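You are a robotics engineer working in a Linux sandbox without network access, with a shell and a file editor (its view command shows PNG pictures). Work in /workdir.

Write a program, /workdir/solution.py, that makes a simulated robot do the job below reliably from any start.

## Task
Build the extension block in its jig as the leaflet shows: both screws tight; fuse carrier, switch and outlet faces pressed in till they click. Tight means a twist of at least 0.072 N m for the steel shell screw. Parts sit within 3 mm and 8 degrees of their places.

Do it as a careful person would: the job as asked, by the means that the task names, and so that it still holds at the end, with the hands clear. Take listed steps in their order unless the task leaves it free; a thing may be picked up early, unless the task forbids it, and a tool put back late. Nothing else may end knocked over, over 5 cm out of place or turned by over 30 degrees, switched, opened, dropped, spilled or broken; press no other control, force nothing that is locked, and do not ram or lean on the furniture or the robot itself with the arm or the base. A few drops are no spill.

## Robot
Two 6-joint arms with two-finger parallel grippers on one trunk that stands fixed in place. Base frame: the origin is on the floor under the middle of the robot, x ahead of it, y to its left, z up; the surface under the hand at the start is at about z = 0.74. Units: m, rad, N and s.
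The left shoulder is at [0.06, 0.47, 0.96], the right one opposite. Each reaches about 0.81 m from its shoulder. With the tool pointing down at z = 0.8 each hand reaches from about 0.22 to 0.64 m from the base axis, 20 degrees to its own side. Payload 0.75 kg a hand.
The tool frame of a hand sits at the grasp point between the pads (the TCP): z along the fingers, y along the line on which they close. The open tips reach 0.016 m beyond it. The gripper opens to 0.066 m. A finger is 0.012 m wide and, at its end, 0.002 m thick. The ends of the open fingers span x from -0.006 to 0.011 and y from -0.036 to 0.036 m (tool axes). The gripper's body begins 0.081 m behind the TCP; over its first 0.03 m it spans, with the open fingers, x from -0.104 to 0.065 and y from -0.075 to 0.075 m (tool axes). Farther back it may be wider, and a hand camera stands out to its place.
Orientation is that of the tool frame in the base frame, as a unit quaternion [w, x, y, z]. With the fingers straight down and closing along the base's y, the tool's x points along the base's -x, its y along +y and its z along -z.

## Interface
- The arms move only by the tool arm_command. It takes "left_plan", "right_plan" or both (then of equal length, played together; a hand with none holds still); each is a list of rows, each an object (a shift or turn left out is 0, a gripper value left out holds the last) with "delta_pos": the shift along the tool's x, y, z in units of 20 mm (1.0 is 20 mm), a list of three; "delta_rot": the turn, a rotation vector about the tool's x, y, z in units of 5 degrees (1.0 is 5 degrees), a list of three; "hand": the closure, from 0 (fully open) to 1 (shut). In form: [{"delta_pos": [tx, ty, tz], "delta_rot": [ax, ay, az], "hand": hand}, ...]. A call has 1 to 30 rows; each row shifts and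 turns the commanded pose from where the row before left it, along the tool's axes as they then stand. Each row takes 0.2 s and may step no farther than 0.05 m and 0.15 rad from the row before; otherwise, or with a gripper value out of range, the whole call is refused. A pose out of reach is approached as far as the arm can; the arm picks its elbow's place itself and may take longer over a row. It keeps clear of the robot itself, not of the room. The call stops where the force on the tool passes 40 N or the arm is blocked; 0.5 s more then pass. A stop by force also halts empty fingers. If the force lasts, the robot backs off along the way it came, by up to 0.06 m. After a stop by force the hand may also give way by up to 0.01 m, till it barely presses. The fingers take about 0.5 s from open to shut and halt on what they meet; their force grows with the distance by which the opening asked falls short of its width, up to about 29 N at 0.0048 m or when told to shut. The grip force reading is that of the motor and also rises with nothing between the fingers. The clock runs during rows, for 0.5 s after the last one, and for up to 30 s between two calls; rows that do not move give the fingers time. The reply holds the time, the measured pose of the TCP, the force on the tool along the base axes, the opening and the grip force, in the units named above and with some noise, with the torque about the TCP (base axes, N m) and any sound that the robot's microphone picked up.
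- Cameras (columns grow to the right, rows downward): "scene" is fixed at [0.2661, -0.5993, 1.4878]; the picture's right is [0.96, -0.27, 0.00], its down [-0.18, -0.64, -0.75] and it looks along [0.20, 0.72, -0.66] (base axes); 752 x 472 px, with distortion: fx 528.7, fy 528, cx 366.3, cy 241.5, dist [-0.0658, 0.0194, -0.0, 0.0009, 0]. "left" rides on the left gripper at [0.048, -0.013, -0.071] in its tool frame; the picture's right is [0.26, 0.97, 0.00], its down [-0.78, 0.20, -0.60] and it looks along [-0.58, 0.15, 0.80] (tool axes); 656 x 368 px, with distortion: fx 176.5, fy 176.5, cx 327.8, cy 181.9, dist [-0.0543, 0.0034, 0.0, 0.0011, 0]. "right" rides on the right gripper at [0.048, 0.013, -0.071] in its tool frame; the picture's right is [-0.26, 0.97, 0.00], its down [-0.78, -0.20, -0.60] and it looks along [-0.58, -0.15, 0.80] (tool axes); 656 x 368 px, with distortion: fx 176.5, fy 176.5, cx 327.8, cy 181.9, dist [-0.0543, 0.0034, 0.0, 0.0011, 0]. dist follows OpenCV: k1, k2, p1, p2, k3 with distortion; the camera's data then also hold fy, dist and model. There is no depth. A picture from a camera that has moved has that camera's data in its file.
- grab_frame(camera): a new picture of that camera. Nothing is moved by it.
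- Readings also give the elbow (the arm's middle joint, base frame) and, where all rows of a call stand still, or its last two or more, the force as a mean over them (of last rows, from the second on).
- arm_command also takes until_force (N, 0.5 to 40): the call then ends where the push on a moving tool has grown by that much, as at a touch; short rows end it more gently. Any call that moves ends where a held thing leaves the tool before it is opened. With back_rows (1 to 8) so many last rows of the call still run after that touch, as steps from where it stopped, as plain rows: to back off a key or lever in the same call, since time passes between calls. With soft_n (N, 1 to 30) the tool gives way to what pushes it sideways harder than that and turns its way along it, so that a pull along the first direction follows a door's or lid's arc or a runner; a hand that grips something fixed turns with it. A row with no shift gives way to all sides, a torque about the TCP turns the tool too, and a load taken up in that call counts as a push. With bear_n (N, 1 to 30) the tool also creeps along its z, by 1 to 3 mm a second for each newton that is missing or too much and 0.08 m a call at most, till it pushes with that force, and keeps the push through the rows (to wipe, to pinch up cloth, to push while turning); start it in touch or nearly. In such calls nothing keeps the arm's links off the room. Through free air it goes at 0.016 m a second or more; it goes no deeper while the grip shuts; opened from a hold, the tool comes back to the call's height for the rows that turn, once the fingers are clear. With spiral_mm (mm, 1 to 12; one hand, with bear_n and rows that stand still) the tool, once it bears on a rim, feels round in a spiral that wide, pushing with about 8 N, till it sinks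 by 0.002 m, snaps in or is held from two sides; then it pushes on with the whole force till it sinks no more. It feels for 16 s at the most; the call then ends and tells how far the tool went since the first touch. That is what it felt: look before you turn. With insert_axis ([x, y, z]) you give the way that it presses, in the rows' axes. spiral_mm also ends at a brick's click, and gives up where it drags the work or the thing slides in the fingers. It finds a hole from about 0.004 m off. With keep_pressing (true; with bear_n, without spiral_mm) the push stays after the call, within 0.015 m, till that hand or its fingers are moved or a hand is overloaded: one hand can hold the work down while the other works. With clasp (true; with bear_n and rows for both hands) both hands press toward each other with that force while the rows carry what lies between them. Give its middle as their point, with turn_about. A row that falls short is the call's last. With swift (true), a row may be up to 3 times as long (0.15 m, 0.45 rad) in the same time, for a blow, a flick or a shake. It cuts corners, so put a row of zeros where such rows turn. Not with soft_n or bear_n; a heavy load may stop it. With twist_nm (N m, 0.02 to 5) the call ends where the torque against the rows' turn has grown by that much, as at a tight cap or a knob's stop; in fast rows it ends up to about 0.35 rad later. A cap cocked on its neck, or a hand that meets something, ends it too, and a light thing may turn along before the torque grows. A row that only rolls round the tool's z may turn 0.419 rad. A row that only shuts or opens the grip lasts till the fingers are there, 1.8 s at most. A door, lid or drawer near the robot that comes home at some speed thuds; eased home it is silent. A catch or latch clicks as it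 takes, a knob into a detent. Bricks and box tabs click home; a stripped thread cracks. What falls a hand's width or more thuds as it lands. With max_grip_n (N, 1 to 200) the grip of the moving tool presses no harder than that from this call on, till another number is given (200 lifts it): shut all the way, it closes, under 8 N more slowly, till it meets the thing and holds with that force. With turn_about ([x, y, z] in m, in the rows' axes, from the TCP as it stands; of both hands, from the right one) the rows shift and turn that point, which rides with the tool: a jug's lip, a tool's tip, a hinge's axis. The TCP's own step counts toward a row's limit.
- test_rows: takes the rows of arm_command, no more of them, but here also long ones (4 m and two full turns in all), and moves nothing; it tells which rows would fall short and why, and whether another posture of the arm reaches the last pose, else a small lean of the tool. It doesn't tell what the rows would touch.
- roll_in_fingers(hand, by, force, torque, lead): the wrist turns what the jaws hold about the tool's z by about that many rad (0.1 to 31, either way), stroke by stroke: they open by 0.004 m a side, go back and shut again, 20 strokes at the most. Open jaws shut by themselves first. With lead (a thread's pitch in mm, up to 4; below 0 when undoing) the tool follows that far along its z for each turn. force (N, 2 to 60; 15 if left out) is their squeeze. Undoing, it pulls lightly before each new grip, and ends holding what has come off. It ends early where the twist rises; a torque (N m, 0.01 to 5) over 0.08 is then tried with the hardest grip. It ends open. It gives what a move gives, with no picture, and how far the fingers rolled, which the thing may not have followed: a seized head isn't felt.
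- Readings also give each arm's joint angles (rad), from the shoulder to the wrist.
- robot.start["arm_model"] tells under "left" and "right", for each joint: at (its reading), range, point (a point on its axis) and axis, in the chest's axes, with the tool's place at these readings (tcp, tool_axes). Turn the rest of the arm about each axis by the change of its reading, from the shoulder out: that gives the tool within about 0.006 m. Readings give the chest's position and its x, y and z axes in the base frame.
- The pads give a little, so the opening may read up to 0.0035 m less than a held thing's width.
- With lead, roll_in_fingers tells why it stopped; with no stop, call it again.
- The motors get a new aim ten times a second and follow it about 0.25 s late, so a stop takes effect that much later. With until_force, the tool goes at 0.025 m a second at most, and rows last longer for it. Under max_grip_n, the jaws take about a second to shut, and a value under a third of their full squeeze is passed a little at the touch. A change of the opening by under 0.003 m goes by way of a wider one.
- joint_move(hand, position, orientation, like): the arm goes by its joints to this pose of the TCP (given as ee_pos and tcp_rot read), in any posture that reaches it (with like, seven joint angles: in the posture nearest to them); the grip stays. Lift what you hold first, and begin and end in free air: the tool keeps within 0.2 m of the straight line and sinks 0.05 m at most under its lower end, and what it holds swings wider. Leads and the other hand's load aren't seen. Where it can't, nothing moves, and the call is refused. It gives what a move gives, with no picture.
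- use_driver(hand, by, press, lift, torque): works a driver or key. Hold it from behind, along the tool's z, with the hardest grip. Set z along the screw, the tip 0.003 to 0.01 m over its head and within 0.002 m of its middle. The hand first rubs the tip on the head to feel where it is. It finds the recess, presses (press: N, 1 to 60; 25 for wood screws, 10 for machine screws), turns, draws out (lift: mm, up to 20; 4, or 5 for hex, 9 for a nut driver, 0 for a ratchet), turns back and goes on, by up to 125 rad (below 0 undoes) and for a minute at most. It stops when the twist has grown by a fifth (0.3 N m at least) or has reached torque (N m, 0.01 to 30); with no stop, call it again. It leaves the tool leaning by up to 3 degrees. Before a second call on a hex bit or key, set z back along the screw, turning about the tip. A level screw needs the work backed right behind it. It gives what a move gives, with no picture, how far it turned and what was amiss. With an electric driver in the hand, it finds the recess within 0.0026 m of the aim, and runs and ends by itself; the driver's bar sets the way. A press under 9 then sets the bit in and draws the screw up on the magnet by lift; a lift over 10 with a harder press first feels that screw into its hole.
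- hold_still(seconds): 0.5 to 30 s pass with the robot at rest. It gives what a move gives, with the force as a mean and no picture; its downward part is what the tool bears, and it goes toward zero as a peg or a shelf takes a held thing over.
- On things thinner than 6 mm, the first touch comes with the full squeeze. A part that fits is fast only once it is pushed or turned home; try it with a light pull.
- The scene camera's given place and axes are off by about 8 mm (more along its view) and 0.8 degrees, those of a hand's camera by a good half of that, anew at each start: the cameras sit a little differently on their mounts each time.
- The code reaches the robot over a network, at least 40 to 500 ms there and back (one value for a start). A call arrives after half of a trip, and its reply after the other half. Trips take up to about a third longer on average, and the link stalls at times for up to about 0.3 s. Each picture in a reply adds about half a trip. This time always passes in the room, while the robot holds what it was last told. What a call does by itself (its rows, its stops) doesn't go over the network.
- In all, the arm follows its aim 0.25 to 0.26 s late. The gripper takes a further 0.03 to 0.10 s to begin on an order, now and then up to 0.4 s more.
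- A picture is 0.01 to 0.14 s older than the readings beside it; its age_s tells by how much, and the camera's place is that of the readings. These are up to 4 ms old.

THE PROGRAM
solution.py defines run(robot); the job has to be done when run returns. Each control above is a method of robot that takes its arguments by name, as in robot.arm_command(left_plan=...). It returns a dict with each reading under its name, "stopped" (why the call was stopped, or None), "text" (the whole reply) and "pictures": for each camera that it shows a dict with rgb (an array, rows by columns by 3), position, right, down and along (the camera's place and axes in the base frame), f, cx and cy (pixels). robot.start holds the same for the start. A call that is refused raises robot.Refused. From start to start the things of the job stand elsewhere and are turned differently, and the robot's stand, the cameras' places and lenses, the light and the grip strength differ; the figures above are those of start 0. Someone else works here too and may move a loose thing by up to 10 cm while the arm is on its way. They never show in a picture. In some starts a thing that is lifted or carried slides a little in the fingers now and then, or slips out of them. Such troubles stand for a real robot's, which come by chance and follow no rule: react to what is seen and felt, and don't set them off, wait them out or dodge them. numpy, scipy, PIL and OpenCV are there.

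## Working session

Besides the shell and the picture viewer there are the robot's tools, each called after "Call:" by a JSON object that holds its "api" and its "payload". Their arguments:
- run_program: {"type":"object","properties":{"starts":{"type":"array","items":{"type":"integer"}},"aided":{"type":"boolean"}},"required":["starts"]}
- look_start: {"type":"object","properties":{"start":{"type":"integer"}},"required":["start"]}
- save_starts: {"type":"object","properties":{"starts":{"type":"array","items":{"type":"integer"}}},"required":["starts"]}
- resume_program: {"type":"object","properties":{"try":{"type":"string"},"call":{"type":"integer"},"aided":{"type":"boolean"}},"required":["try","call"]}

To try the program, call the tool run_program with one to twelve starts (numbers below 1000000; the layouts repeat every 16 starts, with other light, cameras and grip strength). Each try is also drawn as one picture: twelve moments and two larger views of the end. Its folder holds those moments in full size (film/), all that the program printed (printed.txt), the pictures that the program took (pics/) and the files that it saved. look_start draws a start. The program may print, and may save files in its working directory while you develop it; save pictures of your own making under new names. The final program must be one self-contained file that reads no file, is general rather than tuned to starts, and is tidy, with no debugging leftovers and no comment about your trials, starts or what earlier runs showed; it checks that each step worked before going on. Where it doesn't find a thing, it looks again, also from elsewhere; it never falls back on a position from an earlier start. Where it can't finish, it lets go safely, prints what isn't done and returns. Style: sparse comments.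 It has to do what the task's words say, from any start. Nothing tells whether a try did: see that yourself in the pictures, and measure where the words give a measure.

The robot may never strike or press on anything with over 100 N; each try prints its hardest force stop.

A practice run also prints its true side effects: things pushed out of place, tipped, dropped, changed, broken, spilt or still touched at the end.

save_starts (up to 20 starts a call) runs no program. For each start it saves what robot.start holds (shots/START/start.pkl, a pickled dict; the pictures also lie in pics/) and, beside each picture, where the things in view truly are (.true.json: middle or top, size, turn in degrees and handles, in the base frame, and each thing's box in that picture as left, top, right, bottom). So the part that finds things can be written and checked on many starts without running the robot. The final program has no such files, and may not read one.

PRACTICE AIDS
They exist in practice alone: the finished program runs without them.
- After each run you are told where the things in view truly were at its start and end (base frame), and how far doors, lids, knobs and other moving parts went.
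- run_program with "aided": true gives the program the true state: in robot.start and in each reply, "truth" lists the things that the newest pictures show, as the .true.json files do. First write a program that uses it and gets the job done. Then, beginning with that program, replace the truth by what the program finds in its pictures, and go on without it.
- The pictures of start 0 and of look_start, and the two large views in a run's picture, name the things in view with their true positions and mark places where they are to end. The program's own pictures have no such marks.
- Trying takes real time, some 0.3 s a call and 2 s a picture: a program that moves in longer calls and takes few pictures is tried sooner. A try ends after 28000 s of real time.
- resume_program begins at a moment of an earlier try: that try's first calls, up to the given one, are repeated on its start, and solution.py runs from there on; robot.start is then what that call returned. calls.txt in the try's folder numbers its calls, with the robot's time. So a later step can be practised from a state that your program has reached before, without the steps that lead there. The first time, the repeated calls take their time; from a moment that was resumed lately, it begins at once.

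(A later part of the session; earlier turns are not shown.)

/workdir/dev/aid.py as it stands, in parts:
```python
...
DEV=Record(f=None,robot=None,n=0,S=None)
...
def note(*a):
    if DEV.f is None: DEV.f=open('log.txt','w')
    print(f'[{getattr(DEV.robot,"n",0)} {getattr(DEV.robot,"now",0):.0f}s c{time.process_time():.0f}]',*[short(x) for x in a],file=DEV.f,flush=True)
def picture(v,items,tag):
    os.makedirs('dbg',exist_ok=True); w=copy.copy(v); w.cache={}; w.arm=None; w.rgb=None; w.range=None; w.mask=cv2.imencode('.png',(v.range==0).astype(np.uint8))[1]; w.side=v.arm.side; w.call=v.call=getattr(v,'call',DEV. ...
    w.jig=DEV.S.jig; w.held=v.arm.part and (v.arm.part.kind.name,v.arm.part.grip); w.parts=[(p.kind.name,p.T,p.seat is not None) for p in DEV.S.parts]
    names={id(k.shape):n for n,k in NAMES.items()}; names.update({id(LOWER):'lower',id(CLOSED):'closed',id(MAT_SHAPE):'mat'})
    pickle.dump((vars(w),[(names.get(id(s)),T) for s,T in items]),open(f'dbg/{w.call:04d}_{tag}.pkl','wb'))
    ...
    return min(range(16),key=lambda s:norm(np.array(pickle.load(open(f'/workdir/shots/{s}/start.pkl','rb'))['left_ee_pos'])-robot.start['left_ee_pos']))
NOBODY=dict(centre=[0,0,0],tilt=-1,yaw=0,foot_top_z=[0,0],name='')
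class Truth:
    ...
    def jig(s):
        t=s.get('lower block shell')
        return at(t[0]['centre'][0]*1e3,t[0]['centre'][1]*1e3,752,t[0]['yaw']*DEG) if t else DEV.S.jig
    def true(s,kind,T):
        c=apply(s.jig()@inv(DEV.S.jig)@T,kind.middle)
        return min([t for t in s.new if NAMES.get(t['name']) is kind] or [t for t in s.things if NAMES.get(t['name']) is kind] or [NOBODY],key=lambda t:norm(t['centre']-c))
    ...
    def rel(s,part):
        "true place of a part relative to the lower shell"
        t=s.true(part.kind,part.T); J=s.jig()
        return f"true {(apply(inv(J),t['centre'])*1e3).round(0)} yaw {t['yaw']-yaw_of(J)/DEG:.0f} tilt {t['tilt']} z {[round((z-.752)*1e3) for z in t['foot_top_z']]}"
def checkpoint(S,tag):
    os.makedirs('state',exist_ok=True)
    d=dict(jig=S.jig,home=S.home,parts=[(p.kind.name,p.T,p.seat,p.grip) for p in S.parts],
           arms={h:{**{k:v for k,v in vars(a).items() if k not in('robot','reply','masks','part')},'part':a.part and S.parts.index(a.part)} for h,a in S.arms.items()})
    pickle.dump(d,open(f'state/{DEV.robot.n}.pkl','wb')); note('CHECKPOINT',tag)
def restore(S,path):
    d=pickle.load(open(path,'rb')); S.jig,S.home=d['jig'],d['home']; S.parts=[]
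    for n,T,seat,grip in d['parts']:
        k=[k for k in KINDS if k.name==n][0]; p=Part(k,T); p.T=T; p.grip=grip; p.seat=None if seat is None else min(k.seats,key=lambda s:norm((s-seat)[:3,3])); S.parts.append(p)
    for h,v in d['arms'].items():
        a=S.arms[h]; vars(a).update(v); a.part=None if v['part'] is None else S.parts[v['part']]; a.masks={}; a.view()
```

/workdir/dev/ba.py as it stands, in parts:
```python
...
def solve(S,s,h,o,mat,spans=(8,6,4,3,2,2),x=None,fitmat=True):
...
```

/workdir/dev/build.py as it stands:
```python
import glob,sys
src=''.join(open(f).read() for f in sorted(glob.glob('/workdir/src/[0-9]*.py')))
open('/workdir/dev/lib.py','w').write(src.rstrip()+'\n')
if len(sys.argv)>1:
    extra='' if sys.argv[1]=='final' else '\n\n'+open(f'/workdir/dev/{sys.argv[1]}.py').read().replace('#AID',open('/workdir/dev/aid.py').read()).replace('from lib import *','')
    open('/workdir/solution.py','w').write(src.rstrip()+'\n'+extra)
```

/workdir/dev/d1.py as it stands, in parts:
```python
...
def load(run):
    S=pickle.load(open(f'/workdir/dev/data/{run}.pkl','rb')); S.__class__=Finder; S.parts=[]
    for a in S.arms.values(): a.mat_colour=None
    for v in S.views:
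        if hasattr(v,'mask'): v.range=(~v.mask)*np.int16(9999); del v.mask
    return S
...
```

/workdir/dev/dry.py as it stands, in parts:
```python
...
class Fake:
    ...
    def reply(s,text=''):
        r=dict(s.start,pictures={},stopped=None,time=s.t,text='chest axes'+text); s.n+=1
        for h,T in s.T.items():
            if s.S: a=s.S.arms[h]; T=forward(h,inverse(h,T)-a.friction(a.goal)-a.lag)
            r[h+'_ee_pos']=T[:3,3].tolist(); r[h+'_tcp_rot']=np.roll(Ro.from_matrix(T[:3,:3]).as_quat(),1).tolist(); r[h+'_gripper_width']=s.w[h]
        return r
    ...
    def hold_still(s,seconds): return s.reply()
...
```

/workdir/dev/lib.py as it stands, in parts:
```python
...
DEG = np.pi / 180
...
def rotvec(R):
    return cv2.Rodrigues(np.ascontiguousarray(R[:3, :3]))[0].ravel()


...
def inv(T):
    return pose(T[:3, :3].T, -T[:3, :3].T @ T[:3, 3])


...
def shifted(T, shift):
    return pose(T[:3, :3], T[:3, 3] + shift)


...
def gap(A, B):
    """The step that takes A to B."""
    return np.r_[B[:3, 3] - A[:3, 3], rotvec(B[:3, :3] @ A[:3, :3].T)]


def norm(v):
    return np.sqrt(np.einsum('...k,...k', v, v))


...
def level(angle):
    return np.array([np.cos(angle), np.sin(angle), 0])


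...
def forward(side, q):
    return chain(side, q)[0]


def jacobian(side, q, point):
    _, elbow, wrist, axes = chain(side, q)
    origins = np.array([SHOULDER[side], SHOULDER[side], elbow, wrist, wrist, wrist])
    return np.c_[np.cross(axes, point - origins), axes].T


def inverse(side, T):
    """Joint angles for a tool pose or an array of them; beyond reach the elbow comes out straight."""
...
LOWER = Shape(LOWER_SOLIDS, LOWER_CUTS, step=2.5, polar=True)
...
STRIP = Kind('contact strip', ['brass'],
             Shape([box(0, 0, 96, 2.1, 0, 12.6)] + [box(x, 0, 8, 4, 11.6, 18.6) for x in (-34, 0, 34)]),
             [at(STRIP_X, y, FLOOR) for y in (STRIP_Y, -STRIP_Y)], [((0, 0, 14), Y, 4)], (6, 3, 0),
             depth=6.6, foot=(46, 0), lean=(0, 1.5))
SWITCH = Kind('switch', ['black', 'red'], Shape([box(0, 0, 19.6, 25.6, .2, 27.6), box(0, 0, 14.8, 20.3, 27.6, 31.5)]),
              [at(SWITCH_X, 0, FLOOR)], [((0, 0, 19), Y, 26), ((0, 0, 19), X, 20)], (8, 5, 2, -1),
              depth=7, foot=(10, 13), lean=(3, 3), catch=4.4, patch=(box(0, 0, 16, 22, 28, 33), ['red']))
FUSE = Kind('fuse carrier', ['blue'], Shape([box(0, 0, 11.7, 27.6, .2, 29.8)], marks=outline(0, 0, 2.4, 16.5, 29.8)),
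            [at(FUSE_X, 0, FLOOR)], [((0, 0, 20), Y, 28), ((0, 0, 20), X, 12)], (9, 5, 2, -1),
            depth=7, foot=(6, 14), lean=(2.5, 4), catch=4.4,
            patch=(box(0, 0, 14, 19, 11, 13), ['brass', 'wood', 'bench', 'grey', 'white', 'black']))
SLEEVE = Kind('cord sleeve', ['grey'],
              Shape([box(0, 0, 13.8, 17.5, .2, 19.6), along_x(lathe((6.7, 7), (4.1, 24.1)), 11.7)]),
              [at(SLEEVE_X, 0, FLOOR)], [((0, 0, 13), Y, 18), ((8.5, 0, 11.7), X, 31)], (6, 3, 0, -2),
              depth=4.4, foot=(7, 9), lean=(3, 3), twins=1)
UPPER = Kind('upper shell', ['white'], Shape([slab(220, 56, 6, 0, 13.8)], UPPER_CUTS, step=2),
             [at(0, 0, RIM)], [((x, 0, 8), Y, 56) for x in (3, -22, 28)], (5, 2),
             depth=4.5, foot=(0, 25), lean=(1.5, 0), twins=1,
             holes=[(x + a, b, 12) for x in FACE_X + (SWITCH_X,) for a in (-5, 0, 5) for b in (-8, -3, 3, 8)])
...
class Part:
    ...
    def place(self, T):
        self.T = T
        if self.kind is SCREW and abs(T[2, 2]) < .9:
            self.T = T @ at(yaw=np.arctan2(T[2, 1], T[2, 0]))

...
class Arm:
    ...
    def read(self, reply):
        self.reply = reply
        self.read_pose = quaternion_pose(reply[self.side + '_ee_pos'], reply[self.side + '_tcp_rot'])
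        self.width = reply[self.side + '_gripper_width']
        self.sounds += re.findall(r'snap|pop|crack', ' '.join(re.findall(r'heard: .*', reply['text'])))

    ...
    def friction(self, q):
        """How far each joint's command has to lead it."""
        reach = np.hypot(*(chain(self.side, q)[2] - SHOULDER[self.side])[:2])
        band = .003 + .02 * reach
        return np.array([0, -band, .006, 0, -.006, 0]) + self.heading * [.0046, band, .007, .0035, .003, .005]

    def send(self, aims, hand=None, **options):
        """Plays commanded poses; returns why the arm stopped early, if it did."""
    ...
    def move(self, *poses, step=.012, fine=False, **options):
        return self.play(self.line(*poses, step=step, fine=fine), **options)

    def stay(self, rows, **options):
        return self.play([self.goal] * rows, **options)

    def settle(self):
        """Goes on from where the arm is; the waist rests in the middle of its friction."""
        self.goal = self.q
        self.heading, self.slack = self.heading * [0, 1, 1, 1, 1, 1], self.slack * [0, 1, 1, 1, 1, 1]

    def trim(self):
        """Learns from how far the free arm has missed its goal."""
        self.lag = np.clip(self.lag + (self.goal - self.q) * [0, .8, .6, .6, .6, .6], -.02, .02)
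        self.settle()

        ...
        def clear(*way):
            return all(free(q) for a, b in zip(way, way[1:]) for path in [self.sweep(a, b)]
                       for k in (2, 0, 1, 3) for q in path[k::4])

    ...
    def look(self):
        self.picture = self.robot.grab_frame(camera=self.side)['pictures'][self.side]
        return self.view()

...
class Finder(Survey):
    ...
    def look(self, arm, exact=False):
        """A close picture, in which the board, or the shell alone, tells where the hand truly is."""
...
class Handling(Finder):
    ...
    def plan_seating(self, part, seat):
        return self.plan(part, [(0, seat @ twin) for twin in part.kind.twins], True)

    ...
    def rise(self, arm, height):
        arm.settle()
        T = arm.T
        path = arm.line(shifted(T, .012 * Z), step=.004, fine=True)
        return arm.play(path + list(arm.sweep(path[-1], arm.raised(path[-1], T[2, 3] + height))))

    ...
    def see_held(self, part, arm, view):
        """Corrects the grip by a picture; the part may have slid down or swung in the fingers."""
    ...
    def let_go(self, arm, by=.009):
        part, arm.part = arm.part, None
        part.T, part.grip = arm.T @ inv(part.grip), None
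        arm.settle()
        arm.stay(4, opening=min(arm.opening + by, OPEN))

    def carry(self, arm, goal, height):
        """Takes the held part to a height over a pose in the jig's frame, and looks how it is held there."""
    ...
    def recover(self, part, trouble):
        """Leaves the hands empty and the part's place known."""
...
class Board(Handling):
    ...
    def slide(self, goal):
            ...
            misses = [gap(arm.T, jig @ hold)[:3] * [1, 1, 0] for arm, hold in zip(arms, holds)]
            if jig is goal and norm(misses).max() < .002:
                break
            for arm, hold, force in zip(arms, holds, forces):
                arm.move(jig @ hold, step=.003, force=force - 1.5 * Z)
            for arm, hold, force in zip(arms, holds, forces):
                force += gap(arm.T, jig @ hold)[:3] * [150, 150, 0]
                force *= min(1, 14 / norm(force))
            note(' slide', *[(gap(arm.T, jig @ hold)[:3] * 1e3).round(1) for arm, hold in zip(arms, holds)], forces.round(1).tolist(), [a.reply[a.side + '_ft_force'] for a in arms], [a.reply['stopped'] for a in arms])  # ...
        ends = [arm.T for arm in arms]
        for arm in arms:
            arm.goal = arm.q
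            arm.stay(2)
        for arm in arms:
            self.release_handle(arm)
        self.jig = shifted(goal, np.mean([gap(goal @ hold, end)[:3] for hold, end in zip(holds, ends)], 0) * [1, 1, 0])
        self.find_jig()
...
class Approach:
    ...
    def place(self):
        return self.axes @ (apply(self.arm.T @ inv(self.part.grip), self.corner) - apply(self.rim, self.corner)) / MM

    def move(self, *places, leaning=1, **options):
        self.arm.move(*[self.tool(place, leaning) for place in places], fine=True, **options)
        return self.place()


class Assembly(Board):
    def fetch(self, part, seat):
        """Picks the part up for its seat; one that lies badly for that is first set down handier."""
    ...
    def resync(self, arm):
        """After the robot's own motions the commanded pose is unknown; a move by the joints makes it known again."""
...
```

```bash
cd /workdir/dev; cat >> aid.py <<'E'
def resumed(robot,cls,first,state):
    from rec import Rec
    robot=Truth(Rec(robot)); robot.start=pickle.load(open(f'/workdir/shots/{first}/start.pkl','rb')); S=DEV.S=cls(robot); restore(S,state)
    r=robot.hold_still(seconds=.5)
    for a in S.arms.values(): a.read(r)
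    return S
E
cat > exp6.py <<'E'
from lib import *
#AID
BAND=np.array([.0046,0,.007,.0035,.003,.005]); RNG=np.random.default_rng(3)
class Lab(Assembly):
    def tz(self,arm):
        p=arm.part; p.T=arm.T@inv(p.grip); t=DEV.robot.true(p.kind,p.T); return round((t['foot_top_z'][0]-.752)*1e3),t['tilt']
    def raw(self,arm,*cmds): return arm.send([forward(arm.side,c) for c in cmds])
    def mid(self,arm):
        arm.heading=arm.slack=np.zeros(6); arm.goal=arm.q; return arm.q-arm.offset+arm.friction(arm.q)
    def band(self,arm):
        arm.heading=np.zeros(6); a=arm.friction(arm.q); arm.heading=np.ones(6); b=arm.friction(arm.q); arm.heading=np.zeros(6); return b-a
    def where(self,arm,seat,q=None):
        T=inv(seat)@forward(arm.side,arm.q if q is None else q)@inv(arm.part.grip); return gap(np.eye(4),T)
    def landing(self,arm,seat,z):
        q=arm.q
        for _ in range(3):
            p=(forward(arm.side,q)@inv(arm.part.grip))[:3,3]; q=q+np.eye(6)[1]*(z-self.where(arm,seat,q)[2])/jacobian(arm.side,q,p)[2,1]
        return q
    def want(self,arm,seat,off):
        q=self.landing(arm,seat,0); e=off-self.where(arm,seat,q)[[0,1,5]]; p=(forward(arm.side,q)@inv(arm.part.grip))[:3,3]
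        J=np.kron(np.eye(2),seat[:3,:3].T)@jacobian(arm.side,q,p); dq=np.zeros(6); dq[[1,3,4,5]]=np.linalg.solve(J[[0,1,2,5]][:,[1,3,4,5]],np.r_[e[:2],0,e[2]]); dq[1]=0
        return dq,e
    def steer(self,arm,seat,off):
        tol=np.array([9,9,9,.0009,.0008,.0015 if arm.part.kind in(STRIP,UPPER) else .006]); last=push=np.zeros(6); tr=[]
        for _ in range(7):
            dq,e=self.want(arm,seat,off); tr.append((dq[3:]*1e3).round(1).tolist()); s=np.sign(dq)*(np.abs(dq)>tol)
            if not s.any(): break
            push=np.where(s==last,push+.0008,0); last=s
            self.raw(arm,self.mid(arm)+np.abs(s)*dq+s*(.8*self.band(arm)+push))
        note('    steer',*tr)
    def shoulder(self,arm,seat,z,step=.0025):
        dq=(self.landing(arm,seat,z)-arm.q)[1]; c=self.mid(arm); e=np.eye(6)[1]; n=int(abs(dq)/step)+1
        self.raw(arm,*[c+e*(np.sign(dq)*self.band(arm)[1]+dq*k/n) for k in range(1,n+1)])
    def see(self,arm): self.see_held(arm.part,arm,self.look(arm,True))
    def ramp(self,arm,seat):
        c=self.mid(arm); self.raw(arm,c,c,c); A=np.array([13,22,16,12,11,13])*1e-3; q0=arm.q-arm.offset
        for k,u in enumerate(np.r_[np.arange(1,15),np.arange(13,-15,-1),np.arange(-13,15),np.arange(13,-1,-1)]/14):
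            self.raw(arm,c+A*u); note('RAMP',((c+A*u-q0)*1e3).round(1),((arm.q-arm.offset-q0)*1e3).round(1),arm.reply[arm.side+'_ft_force'])
            if k%3==0: picture(arm.look(),[(LOWER,self.jig)],'ramp')
    def f(self,w): return (w*np.repeat([1e3,1/DEG],3)).round(1).tolist()
    def peck(self,arm,seat,off,tag,look=True):
        self.steer(arm,seat,off); self.raw(arm,self.mid(arm)); f0=np.array(arm.reply[arm.side+'_ft_force'])
        a=self.where(arm,seat,self.landing(arm,seat,0)); h=self.where(arm,seat)[2]
        if look: self.see(arm)
        b=self.where(arm,seat,self.landing(arm,seat,0)); self.shoulder(arm,seat,-.004); c=self.where(arm,seat); df=arm.reply[arm.side+'_ft_force']-f0
        self.see(arm); d=self.where(arm,seat); z,tilt=self.tz(arm); ok=z<self.rim-1.6
        note('PECK',arm.part.kind.name,tag,'IN' if ok else 'no',f'z{z-self.rim:.0f} t{tilt} h{h*1e3:.1f} off',(off*[1e3,1e3,1/DEG]).round(1),'aimed',self.f(a),'seen',self.f(b)[:2],'read',self.f(c)[:3],'seen',self.f(d),'df',df.round(0))
        return ok
    def scrub(self,arm,seat):
        c=inverse(arm.side,arm.aim); z0=self.where(arm,seat)[2]; E=np.eye(6); tr=[]; last=0
        for t in (0,.5,1,1.5,0,-.5,-1,-1.5):
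            side=E[3]*(t*.001/(.215*np.sin(arm.q[4]))+np.sign(t-last)*.002); last=t
            self.raw(arm,*[c+side+E[4]*u*.011 for u in(.6,1,1,-.3,-.7,-1,-1,0)]); w=self.where(arm,seat); tr.append((self.f(w)[:3],self.tz(arm)))
            if self.tz(arm)[0]<self.rim-1.6: break
        note('SCRUB',arm.part.kind.name,'IN' if self.tz(arm)[0]<self.rim-1.6 else 'no',*tr)
    def coarse(self,arm,seat):
        arm.lag=np.zeros(6); arm.settle(); T=shifted(seat@arm.part.grip,level(arm.q[0])*.001)
        if self.where(arm,seat)[2]<.006: arm.move(shifted(arm.T,Z*.007),step=.003,fine=True)
        arm.move(shifted(T,Z*.009),step=.003); arm.trim(); arm.move(shifted(T,Z*.004),step=.002,fine=True); arm.lag=np.zeros(6); self.raw(arm,self.mid(arm)); self.see(arm)
    def press(self,arm,seat):
        arm.sounds.clear(); n=arm.T; arm.settle()
        for f in (4,6,8,11,14,18) if arm.part.kind in(FUSE,SWITCH) else (2,4):
            arm.move(shifted(n,Z*(arm.T[2,3]-n[2,3]-.002)),step=.001,force=-Z*f,fine=True); arm.stay(1,force=-Z*f)
            note('  press',f,self.f(self.where(arm,seat)),self.tz(arm),arm.sounds,arm.reply[arm.side+'_ft_force'])
            if 'snap' in arm.sounds: break
        self.see(arm); note('  pressed',self.f(self.where(arm,seat))); arm.settle(); arm.stay(2)
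    def put_in(self,part,place,n,first):
        kind=part.kind
        for a in self.arms.values():
            if a.T[2,3]<1: self.resync(a)
        plan=self.fetch(part,place); arm=plan.arm; self.carry(arm,plan.goal,kind.depth+.016); self.resync(arm); arm.lag=np.zeros(6)
        seat=shifted(self.jig@place,Z*kind.depth)
        if norm(rotvec(inv(place)@plan.goal))>1: part.grip=inv(place)@plan.goal@part.grip
        self.rim=(place[2,3]+kind.depth)*1e3; note('hover',kind.name,arm.side,arm.q,'tool',(inv(seat)@arm.T)[:3,:3].round(2).tolist()); checkpoint(self,'hover')
        if first: self.ramp(arm,seat)
        self.coarse(arm,seat); ok=False
        for k in range(n+12):
            lab=k<n; scrub=lab and k>=n-4; u=RNG.uniform(0,7)
            off=np.r_[np.cos(u)*.001,np.sin(u)*.001,0] if scrub else np.r_[RNG.normal(size=2)*(.0005*(k%2) if lab else .0004*(k>n)),0]
            if kind is STRIP: off*=.6
            ok=self.peck(arm,seat,off,k,look=lab and k%4<2)
            if scrub and not ok: self.scrub(arm,seat)
            if ok and not lab: break
            self.shoulder(arm,seat,.003,.004); w=self.where(arm,seat)
            if w[2]<.002: self.shoulder(arm,seat,.004,.004)
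            if norm(w[3:5])>2.5*DEG or k%7==6: self.coarse(arm,seat)
        self.press(arm,seat); self.let_go(arm); part.T=self.jig@place; part.seat=place
        self.rise(arm,.03); v=self.look(arm,True); picture(v,[(kind.shape,part.T)],'done'); note('done',kind.name,DEV.robot.rel(part)); self.resync(arm); checkpoint(self,'done')
def run(robot):
    S=resumed(robot,Lab,5,'/workdir/runs/011_start5/state/430.pkl')
    try:
        for k,(kind,seat,n) in enumerate([(STRIP,STRIP.seats[0],14),(SWITCH,SWITCH.seats[0],16),(FUSE,FUSE.seats[0],14),(SLEEVE,SLEEVE.seats[0],14),(STRIP,STRIP.seats[1],6)]):
            part=min([p for p in S.parts if p.kind is kind and p.seat is None],key=lambda p:S.plan_seating(p,seat).cost)
            try: S.put_in(part,seat,n,k==1)
            except Trouble as t: S.recover(part,t)
    except Exception: note(traceback.format_exc())
E
python3 build.py exp6; sed -i 's/^    os.chdir(.\/tmp.); f=Fake(int(sys.argv\[1\])); solution.run(f)/    os.chdir("\/tmp"); f=Fake(int(sys.argv[1]))\n    if hasattr(solution,"resumed"):\n        real=solution.resumed\n        def resumed(robot,cls,first,state):\n            d=pickle.load(open(state,"rb")); f.T={h:v["read_pose"] for h,v in d["arms"].items()}; f.S=real(robot,cls,first,state); return f.S\n        solution.resumed=resumed\n    solution.run(f)/' dry.py; tail -9 dry.py; time python3 dry.py 5; grep -v "look\|held\|RAMP\|steer" /tmp/log.txt | cut -c1-220 | awk 'NR<16 || /Trace|Error|File|hover|done/'
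```

```text
    if hasattr(solution,'Lab') and hasattr(solution.Lab,'tz'): solution.Lab.tz=lambda s,arm:(0,0)
    if hasattr(solution,'dry_patch'): solution.dry_patch()
    os.chdir("/tmp"); f=Fake(int(sys.argv[1]))
    if hasattr(solution,"resumed"):
        real=solution.resumed
        def resumed(robot,cls,first,state):
            d=pickle.load(open(state,"rb")); f.T={h:v["read_pose"] for h,v in d["arms"].items()}; f.S=real(robot,cls,first,state); return f.S
        solution.resumed=resumed
    solution.run(f); print('time',f.t,'calls',f.n,'pics',f.p)
time 1081.3000000000666 calls 1115 pics 168
[3 2s c3] plan contact strip 0.36
[3 2s c3] pick contact strip left cost 0.36 0.36 tilt 0.16 q [-0.561  0.524  1.826  0.003  0.789  0.99 ]
[6 11s c3]   refit contact strip 1.31 0.75 0.5 [0. 0. 0. 0. 0. 0.] err [ 1. -0.  0.] tilt 0/0 yaw 90/-90.0
[10 16s c3]   at [  1.   -3.7   3.1   6.1 -19.   -8.7]
[11 18s c3]   width 3.0 [  2.1  -7.    6.3  -3.6 -27.7 -17.4]
[18 30s c4] hover contact strip left [-0.811  0.68   1.199  0.006  1.228 -2.377] tool [[1.0, -0.02, 0.02], [-0.02, -1.0, 0.03], [0.02, -0.03, -1.0]]
[18 30s c4] CHECKPOINT hover
[33 45s c5] PECK contact strip 0 IN z-9 t0 h4.0 off [-0.  0.  0.] aimed [0.4, 0.4, 0.0, -0.1, 0.1, -0.0] seen [0.4, 0.4] read [-2.7, -2.6, -11.1] seen [-2.7, -2.6, -11.1, -0.9, 1.0, -0.0] df [0. 0. 0.]
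[45 55s c6] PECK contact strip 1 IN z-9 t0 h10.1 off [-0.1 -0.1  0. ] aimed [-0.5, -0.5, -0.0, -0.3, 0.4, 0.0] seen [-0.5, -0.5] read [-3.6, -3.4, -11.1] seen [-3.6, -3.4, -11.1, -1.2, 1.2, 0.0] df [0. 0. 0.]
[56 65s c6] PECK contact strip 2 IN z-9 t0 h10.2 off [-0. -0.  0.] aimed [0.4, 0.4, -0.0, -0.1, 0.1, -0.0] seen [0.4, 0.4] read [-2.7, -2.6, -11.1] seen [-2.7, -2.6, -11.1, -0.9, 1.0, -0.0] df [0. 0. 0.]
[67 75s c6] PECK contact strip 3 IN z-9 t0 h10.1 off [ 0.1 -0.1  0. ] aimed [-0.4, -0.4, 0.0, -0.3, 0.3, 0.0] seen [-0.4, -0.4] read [-3.5, -3.3, -11.1] seen [-3.5, -3.3, -11.1, -1.1, 1.2, 0.0] df [0. 0. 0.]
[79 85s c7] PECK contact strip 4 IN z-9 t0 h10.2 off [-0. -0.  0.] aimed [0.4, 0.4, 0.0, -0.1, 0.1, -0.0] seen [0.4, 0.4] read [-2.7, -2.6, -11.1] seen [-2.7, -2.6, -11.1, -0.9, 1.0, -0.0] df [0. 0. 0.]
[91 96s c8] PECK contact strip 5 IN z-9 t0 h10.1 off [ 0.1 -0.1  0. ] aimed [-0.4, -0.3, 0.0, -0.3, 0.3, 0.0] seen [-0.4, -0.3] read [-3.5, -3.3, -11.1] seen [-3.5, -3.3, -11.1, -1.1, 1.2, 0.0] df [0. 0. 0.]
[102 106s c8] PECK contact strip 6 IN z-9 t0 h10.2 off [-0.  0.  0.] aimed [0.4, 0.4, 0.0, -0.1, 0.1, -0.0] seen [0.4, 0.4] read [-2.7, -2.6, -11.1] seen [-2.7, -2.6, -11.1, -0.9, 1.0, -0.0] df [0. 0. 0.]
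[117 118s c9] PECK contact strip 7 IN z-9 t0 h4.1 off [ 0.2 -0.2  0. ] aimed [1.0, -0.2, -0.0, -0.3, -0.0, 0.1] seen [1.0, -0.2] read [-2.2, -3.1, -11.1] seen [-2.2, -3.1, -11.1, -1.1, 0.9, 0.1] df [0. 0. 0.]
[211 199s c13] done contact strip true [-205.    0.    9.] yaw 0 tilt 0 z [0, 19]
[213 201s c13] CHECKPOINT done
[229 228s c15] hover switch right [0.876 0.864 0.926 0.085 1.248 2.421] tool [[-0.99, 0.01, -0.13], [0.01, 1.0, 0.01], [0.13, 0.01, -0.99]]
[229 228s c15] CHECKPOINT hover
[566 500s c29] done switch true [189.  53.  16.] yaw 13 tilt 0 z [0, 32]
[568 502s c29] CHECKPOINT done
[586 550s c31] hover fuse carrier right [0.877 0.868 0.924 0.18  1.15  2.385] tool [[-0.97, 0.01, -0.26], [0.01, 1.0, 0.01], [0.26, 0.0, -0.97]]
[586 550s c31] CHECKPOINT hover
[781 738s c41] done fuse carrier true [ 159. -149.   15.] yaw -79 tilt 0 z [0, 30]
[783 740s c41] CHECKPOINT done
[816 806s c45] hover cord sleeve right [ 0.868  0.837  0.971  0.003  1.329 -0.705] tool [[1.0, -0.01, -0.0], [-0.01, -1.0, 0.0], [-0.0, -0.0, -1.0]]
[816 806s c45] CHECKPOINT hover
[1002 968s c56] done cord sleeve true [-103.   64.   10.] yaw 248 tilt 0 z [0, 20]
[1004 970s c56] CHECKPOINT done
[1020 997s c57] hover contact strip left [-0.842  0.685  1.257  0.005  1.196 -2.421] tool [[1.0, -0.01, 0.0], [-0.01, -1.0, 0.01], [0.0, -0.01, -1.0]]
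[1020 997s c57] CHECKPOINT hover
[1113 1079s c62] done contact strip true [-205.    0.    9.] yaw 0 tilt 0 z [0, 19]
[1115 1081s c62] CHECKPOINT done
real	1m7.881s
user	1m2.014s
sys	0m0.536s
```

Call:
{"api": "resume_program", "payload": {"try": "011_start5", "call": 430, "aided": true}}

```text
start 5: the program ran to its end; ended at 2501 s after 1079 calls; force stops 0; side effects: block strip on the floor; picture: runs/012_start5/film.png
truly, at the start (base frame, m): grey cord sleeve middle [0.614, 0.148, 0.762], turned 158.0 degrees; upper block shell middle [0.443, 0.045, 0.759], turned -90.0 degrees; brass contact strip middle [0.59, 0.25, 0.761], turned -90.0 degrees; brass contact strip middle [0.55, 0.25, 0.761], turned -90.0 degrees; blue fuse carrier middle [0.401, -0.114, 0.767], turned -169.0 degrees; black mains switch middle [0.603, -0.144, 0.768], turned -77.0 degrees; steel shell screw middle [0.339, 0.043, 0.75], turned -117.0 degrees; steel shell screw middle [0.372, 0.061, 0.75], turned -41.0 degrees; pink outlet face middle [0.716, 0.313, 0.746], turned -137.0 degrees; pink outlet face middle [0.35, -0.077, 0.746], turned -90.0 degrees; pink outlet face middle [0.323, 0.158, 0.746], turned 145.0 degrees; cross screwdriver middle [0.444, -0.192, 0.858], turned 92.0 degrees; extension block work board middle [0.505, 0.045, 0.775], turned -90.0 degrees; panda eye middle [0.478, 0.405, 0.761], turned -90.0 degrees; lower block shell middle [0.55, 0.045, 0.765], turned -90.0 degrees; black panda ear middle [0.424, 0.485, 0.763], turned -90.0 degrees
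truly, at the end (base frame, m): grey cord sleeve middle [0.416, -0.061, 0.765], turned -91.0 degrees; upper block shell middle [0.32, 0.044, 0.759], turned -89.0 degrees; brass contact strip middle [0.396, 0.082, 0.763], turned 90.0 degrees; blue fuse carrier middle [0.28, -0.116, 0.767], turned -167.0 degrees; black mains switch middle [0.416, -0.011, 0.771], turned 89.0 degrees; steel shell screw middle [0.312, 0.261, 0.755], turned 155.0 degrees; steel shell screw middle [0.362, 0.272, 0.755], turned -173.0 degrees; pink outlet face middle [0.716, 0.313, 0.746], turned -137.0 degrees; pink outlet face middle [0.384, 0.206, 0.758], turned 89.0 degrees; pink outlet face middle [0.322, 0.196, 0.758], turned 90.0 degrees; lower block shell middle [0.416, 0.045, 0.765], turned -90.0 degrees; extension block work board middle [0.372, 0.045, 0.775], turned -90.0 degrees; cross screwdriver middle [0.314, -0.192, 0.858], turned 153.0 degrees; panda eye middle [0.478, 0.405, 0.761], turned -90.0 degrees; grey dimmer module middle [0.45, -0.43, 0.77], turned -90.0 degrees; cream switch module middle [0.45, -0.375, 0.768], turned -90.0 degrees
```

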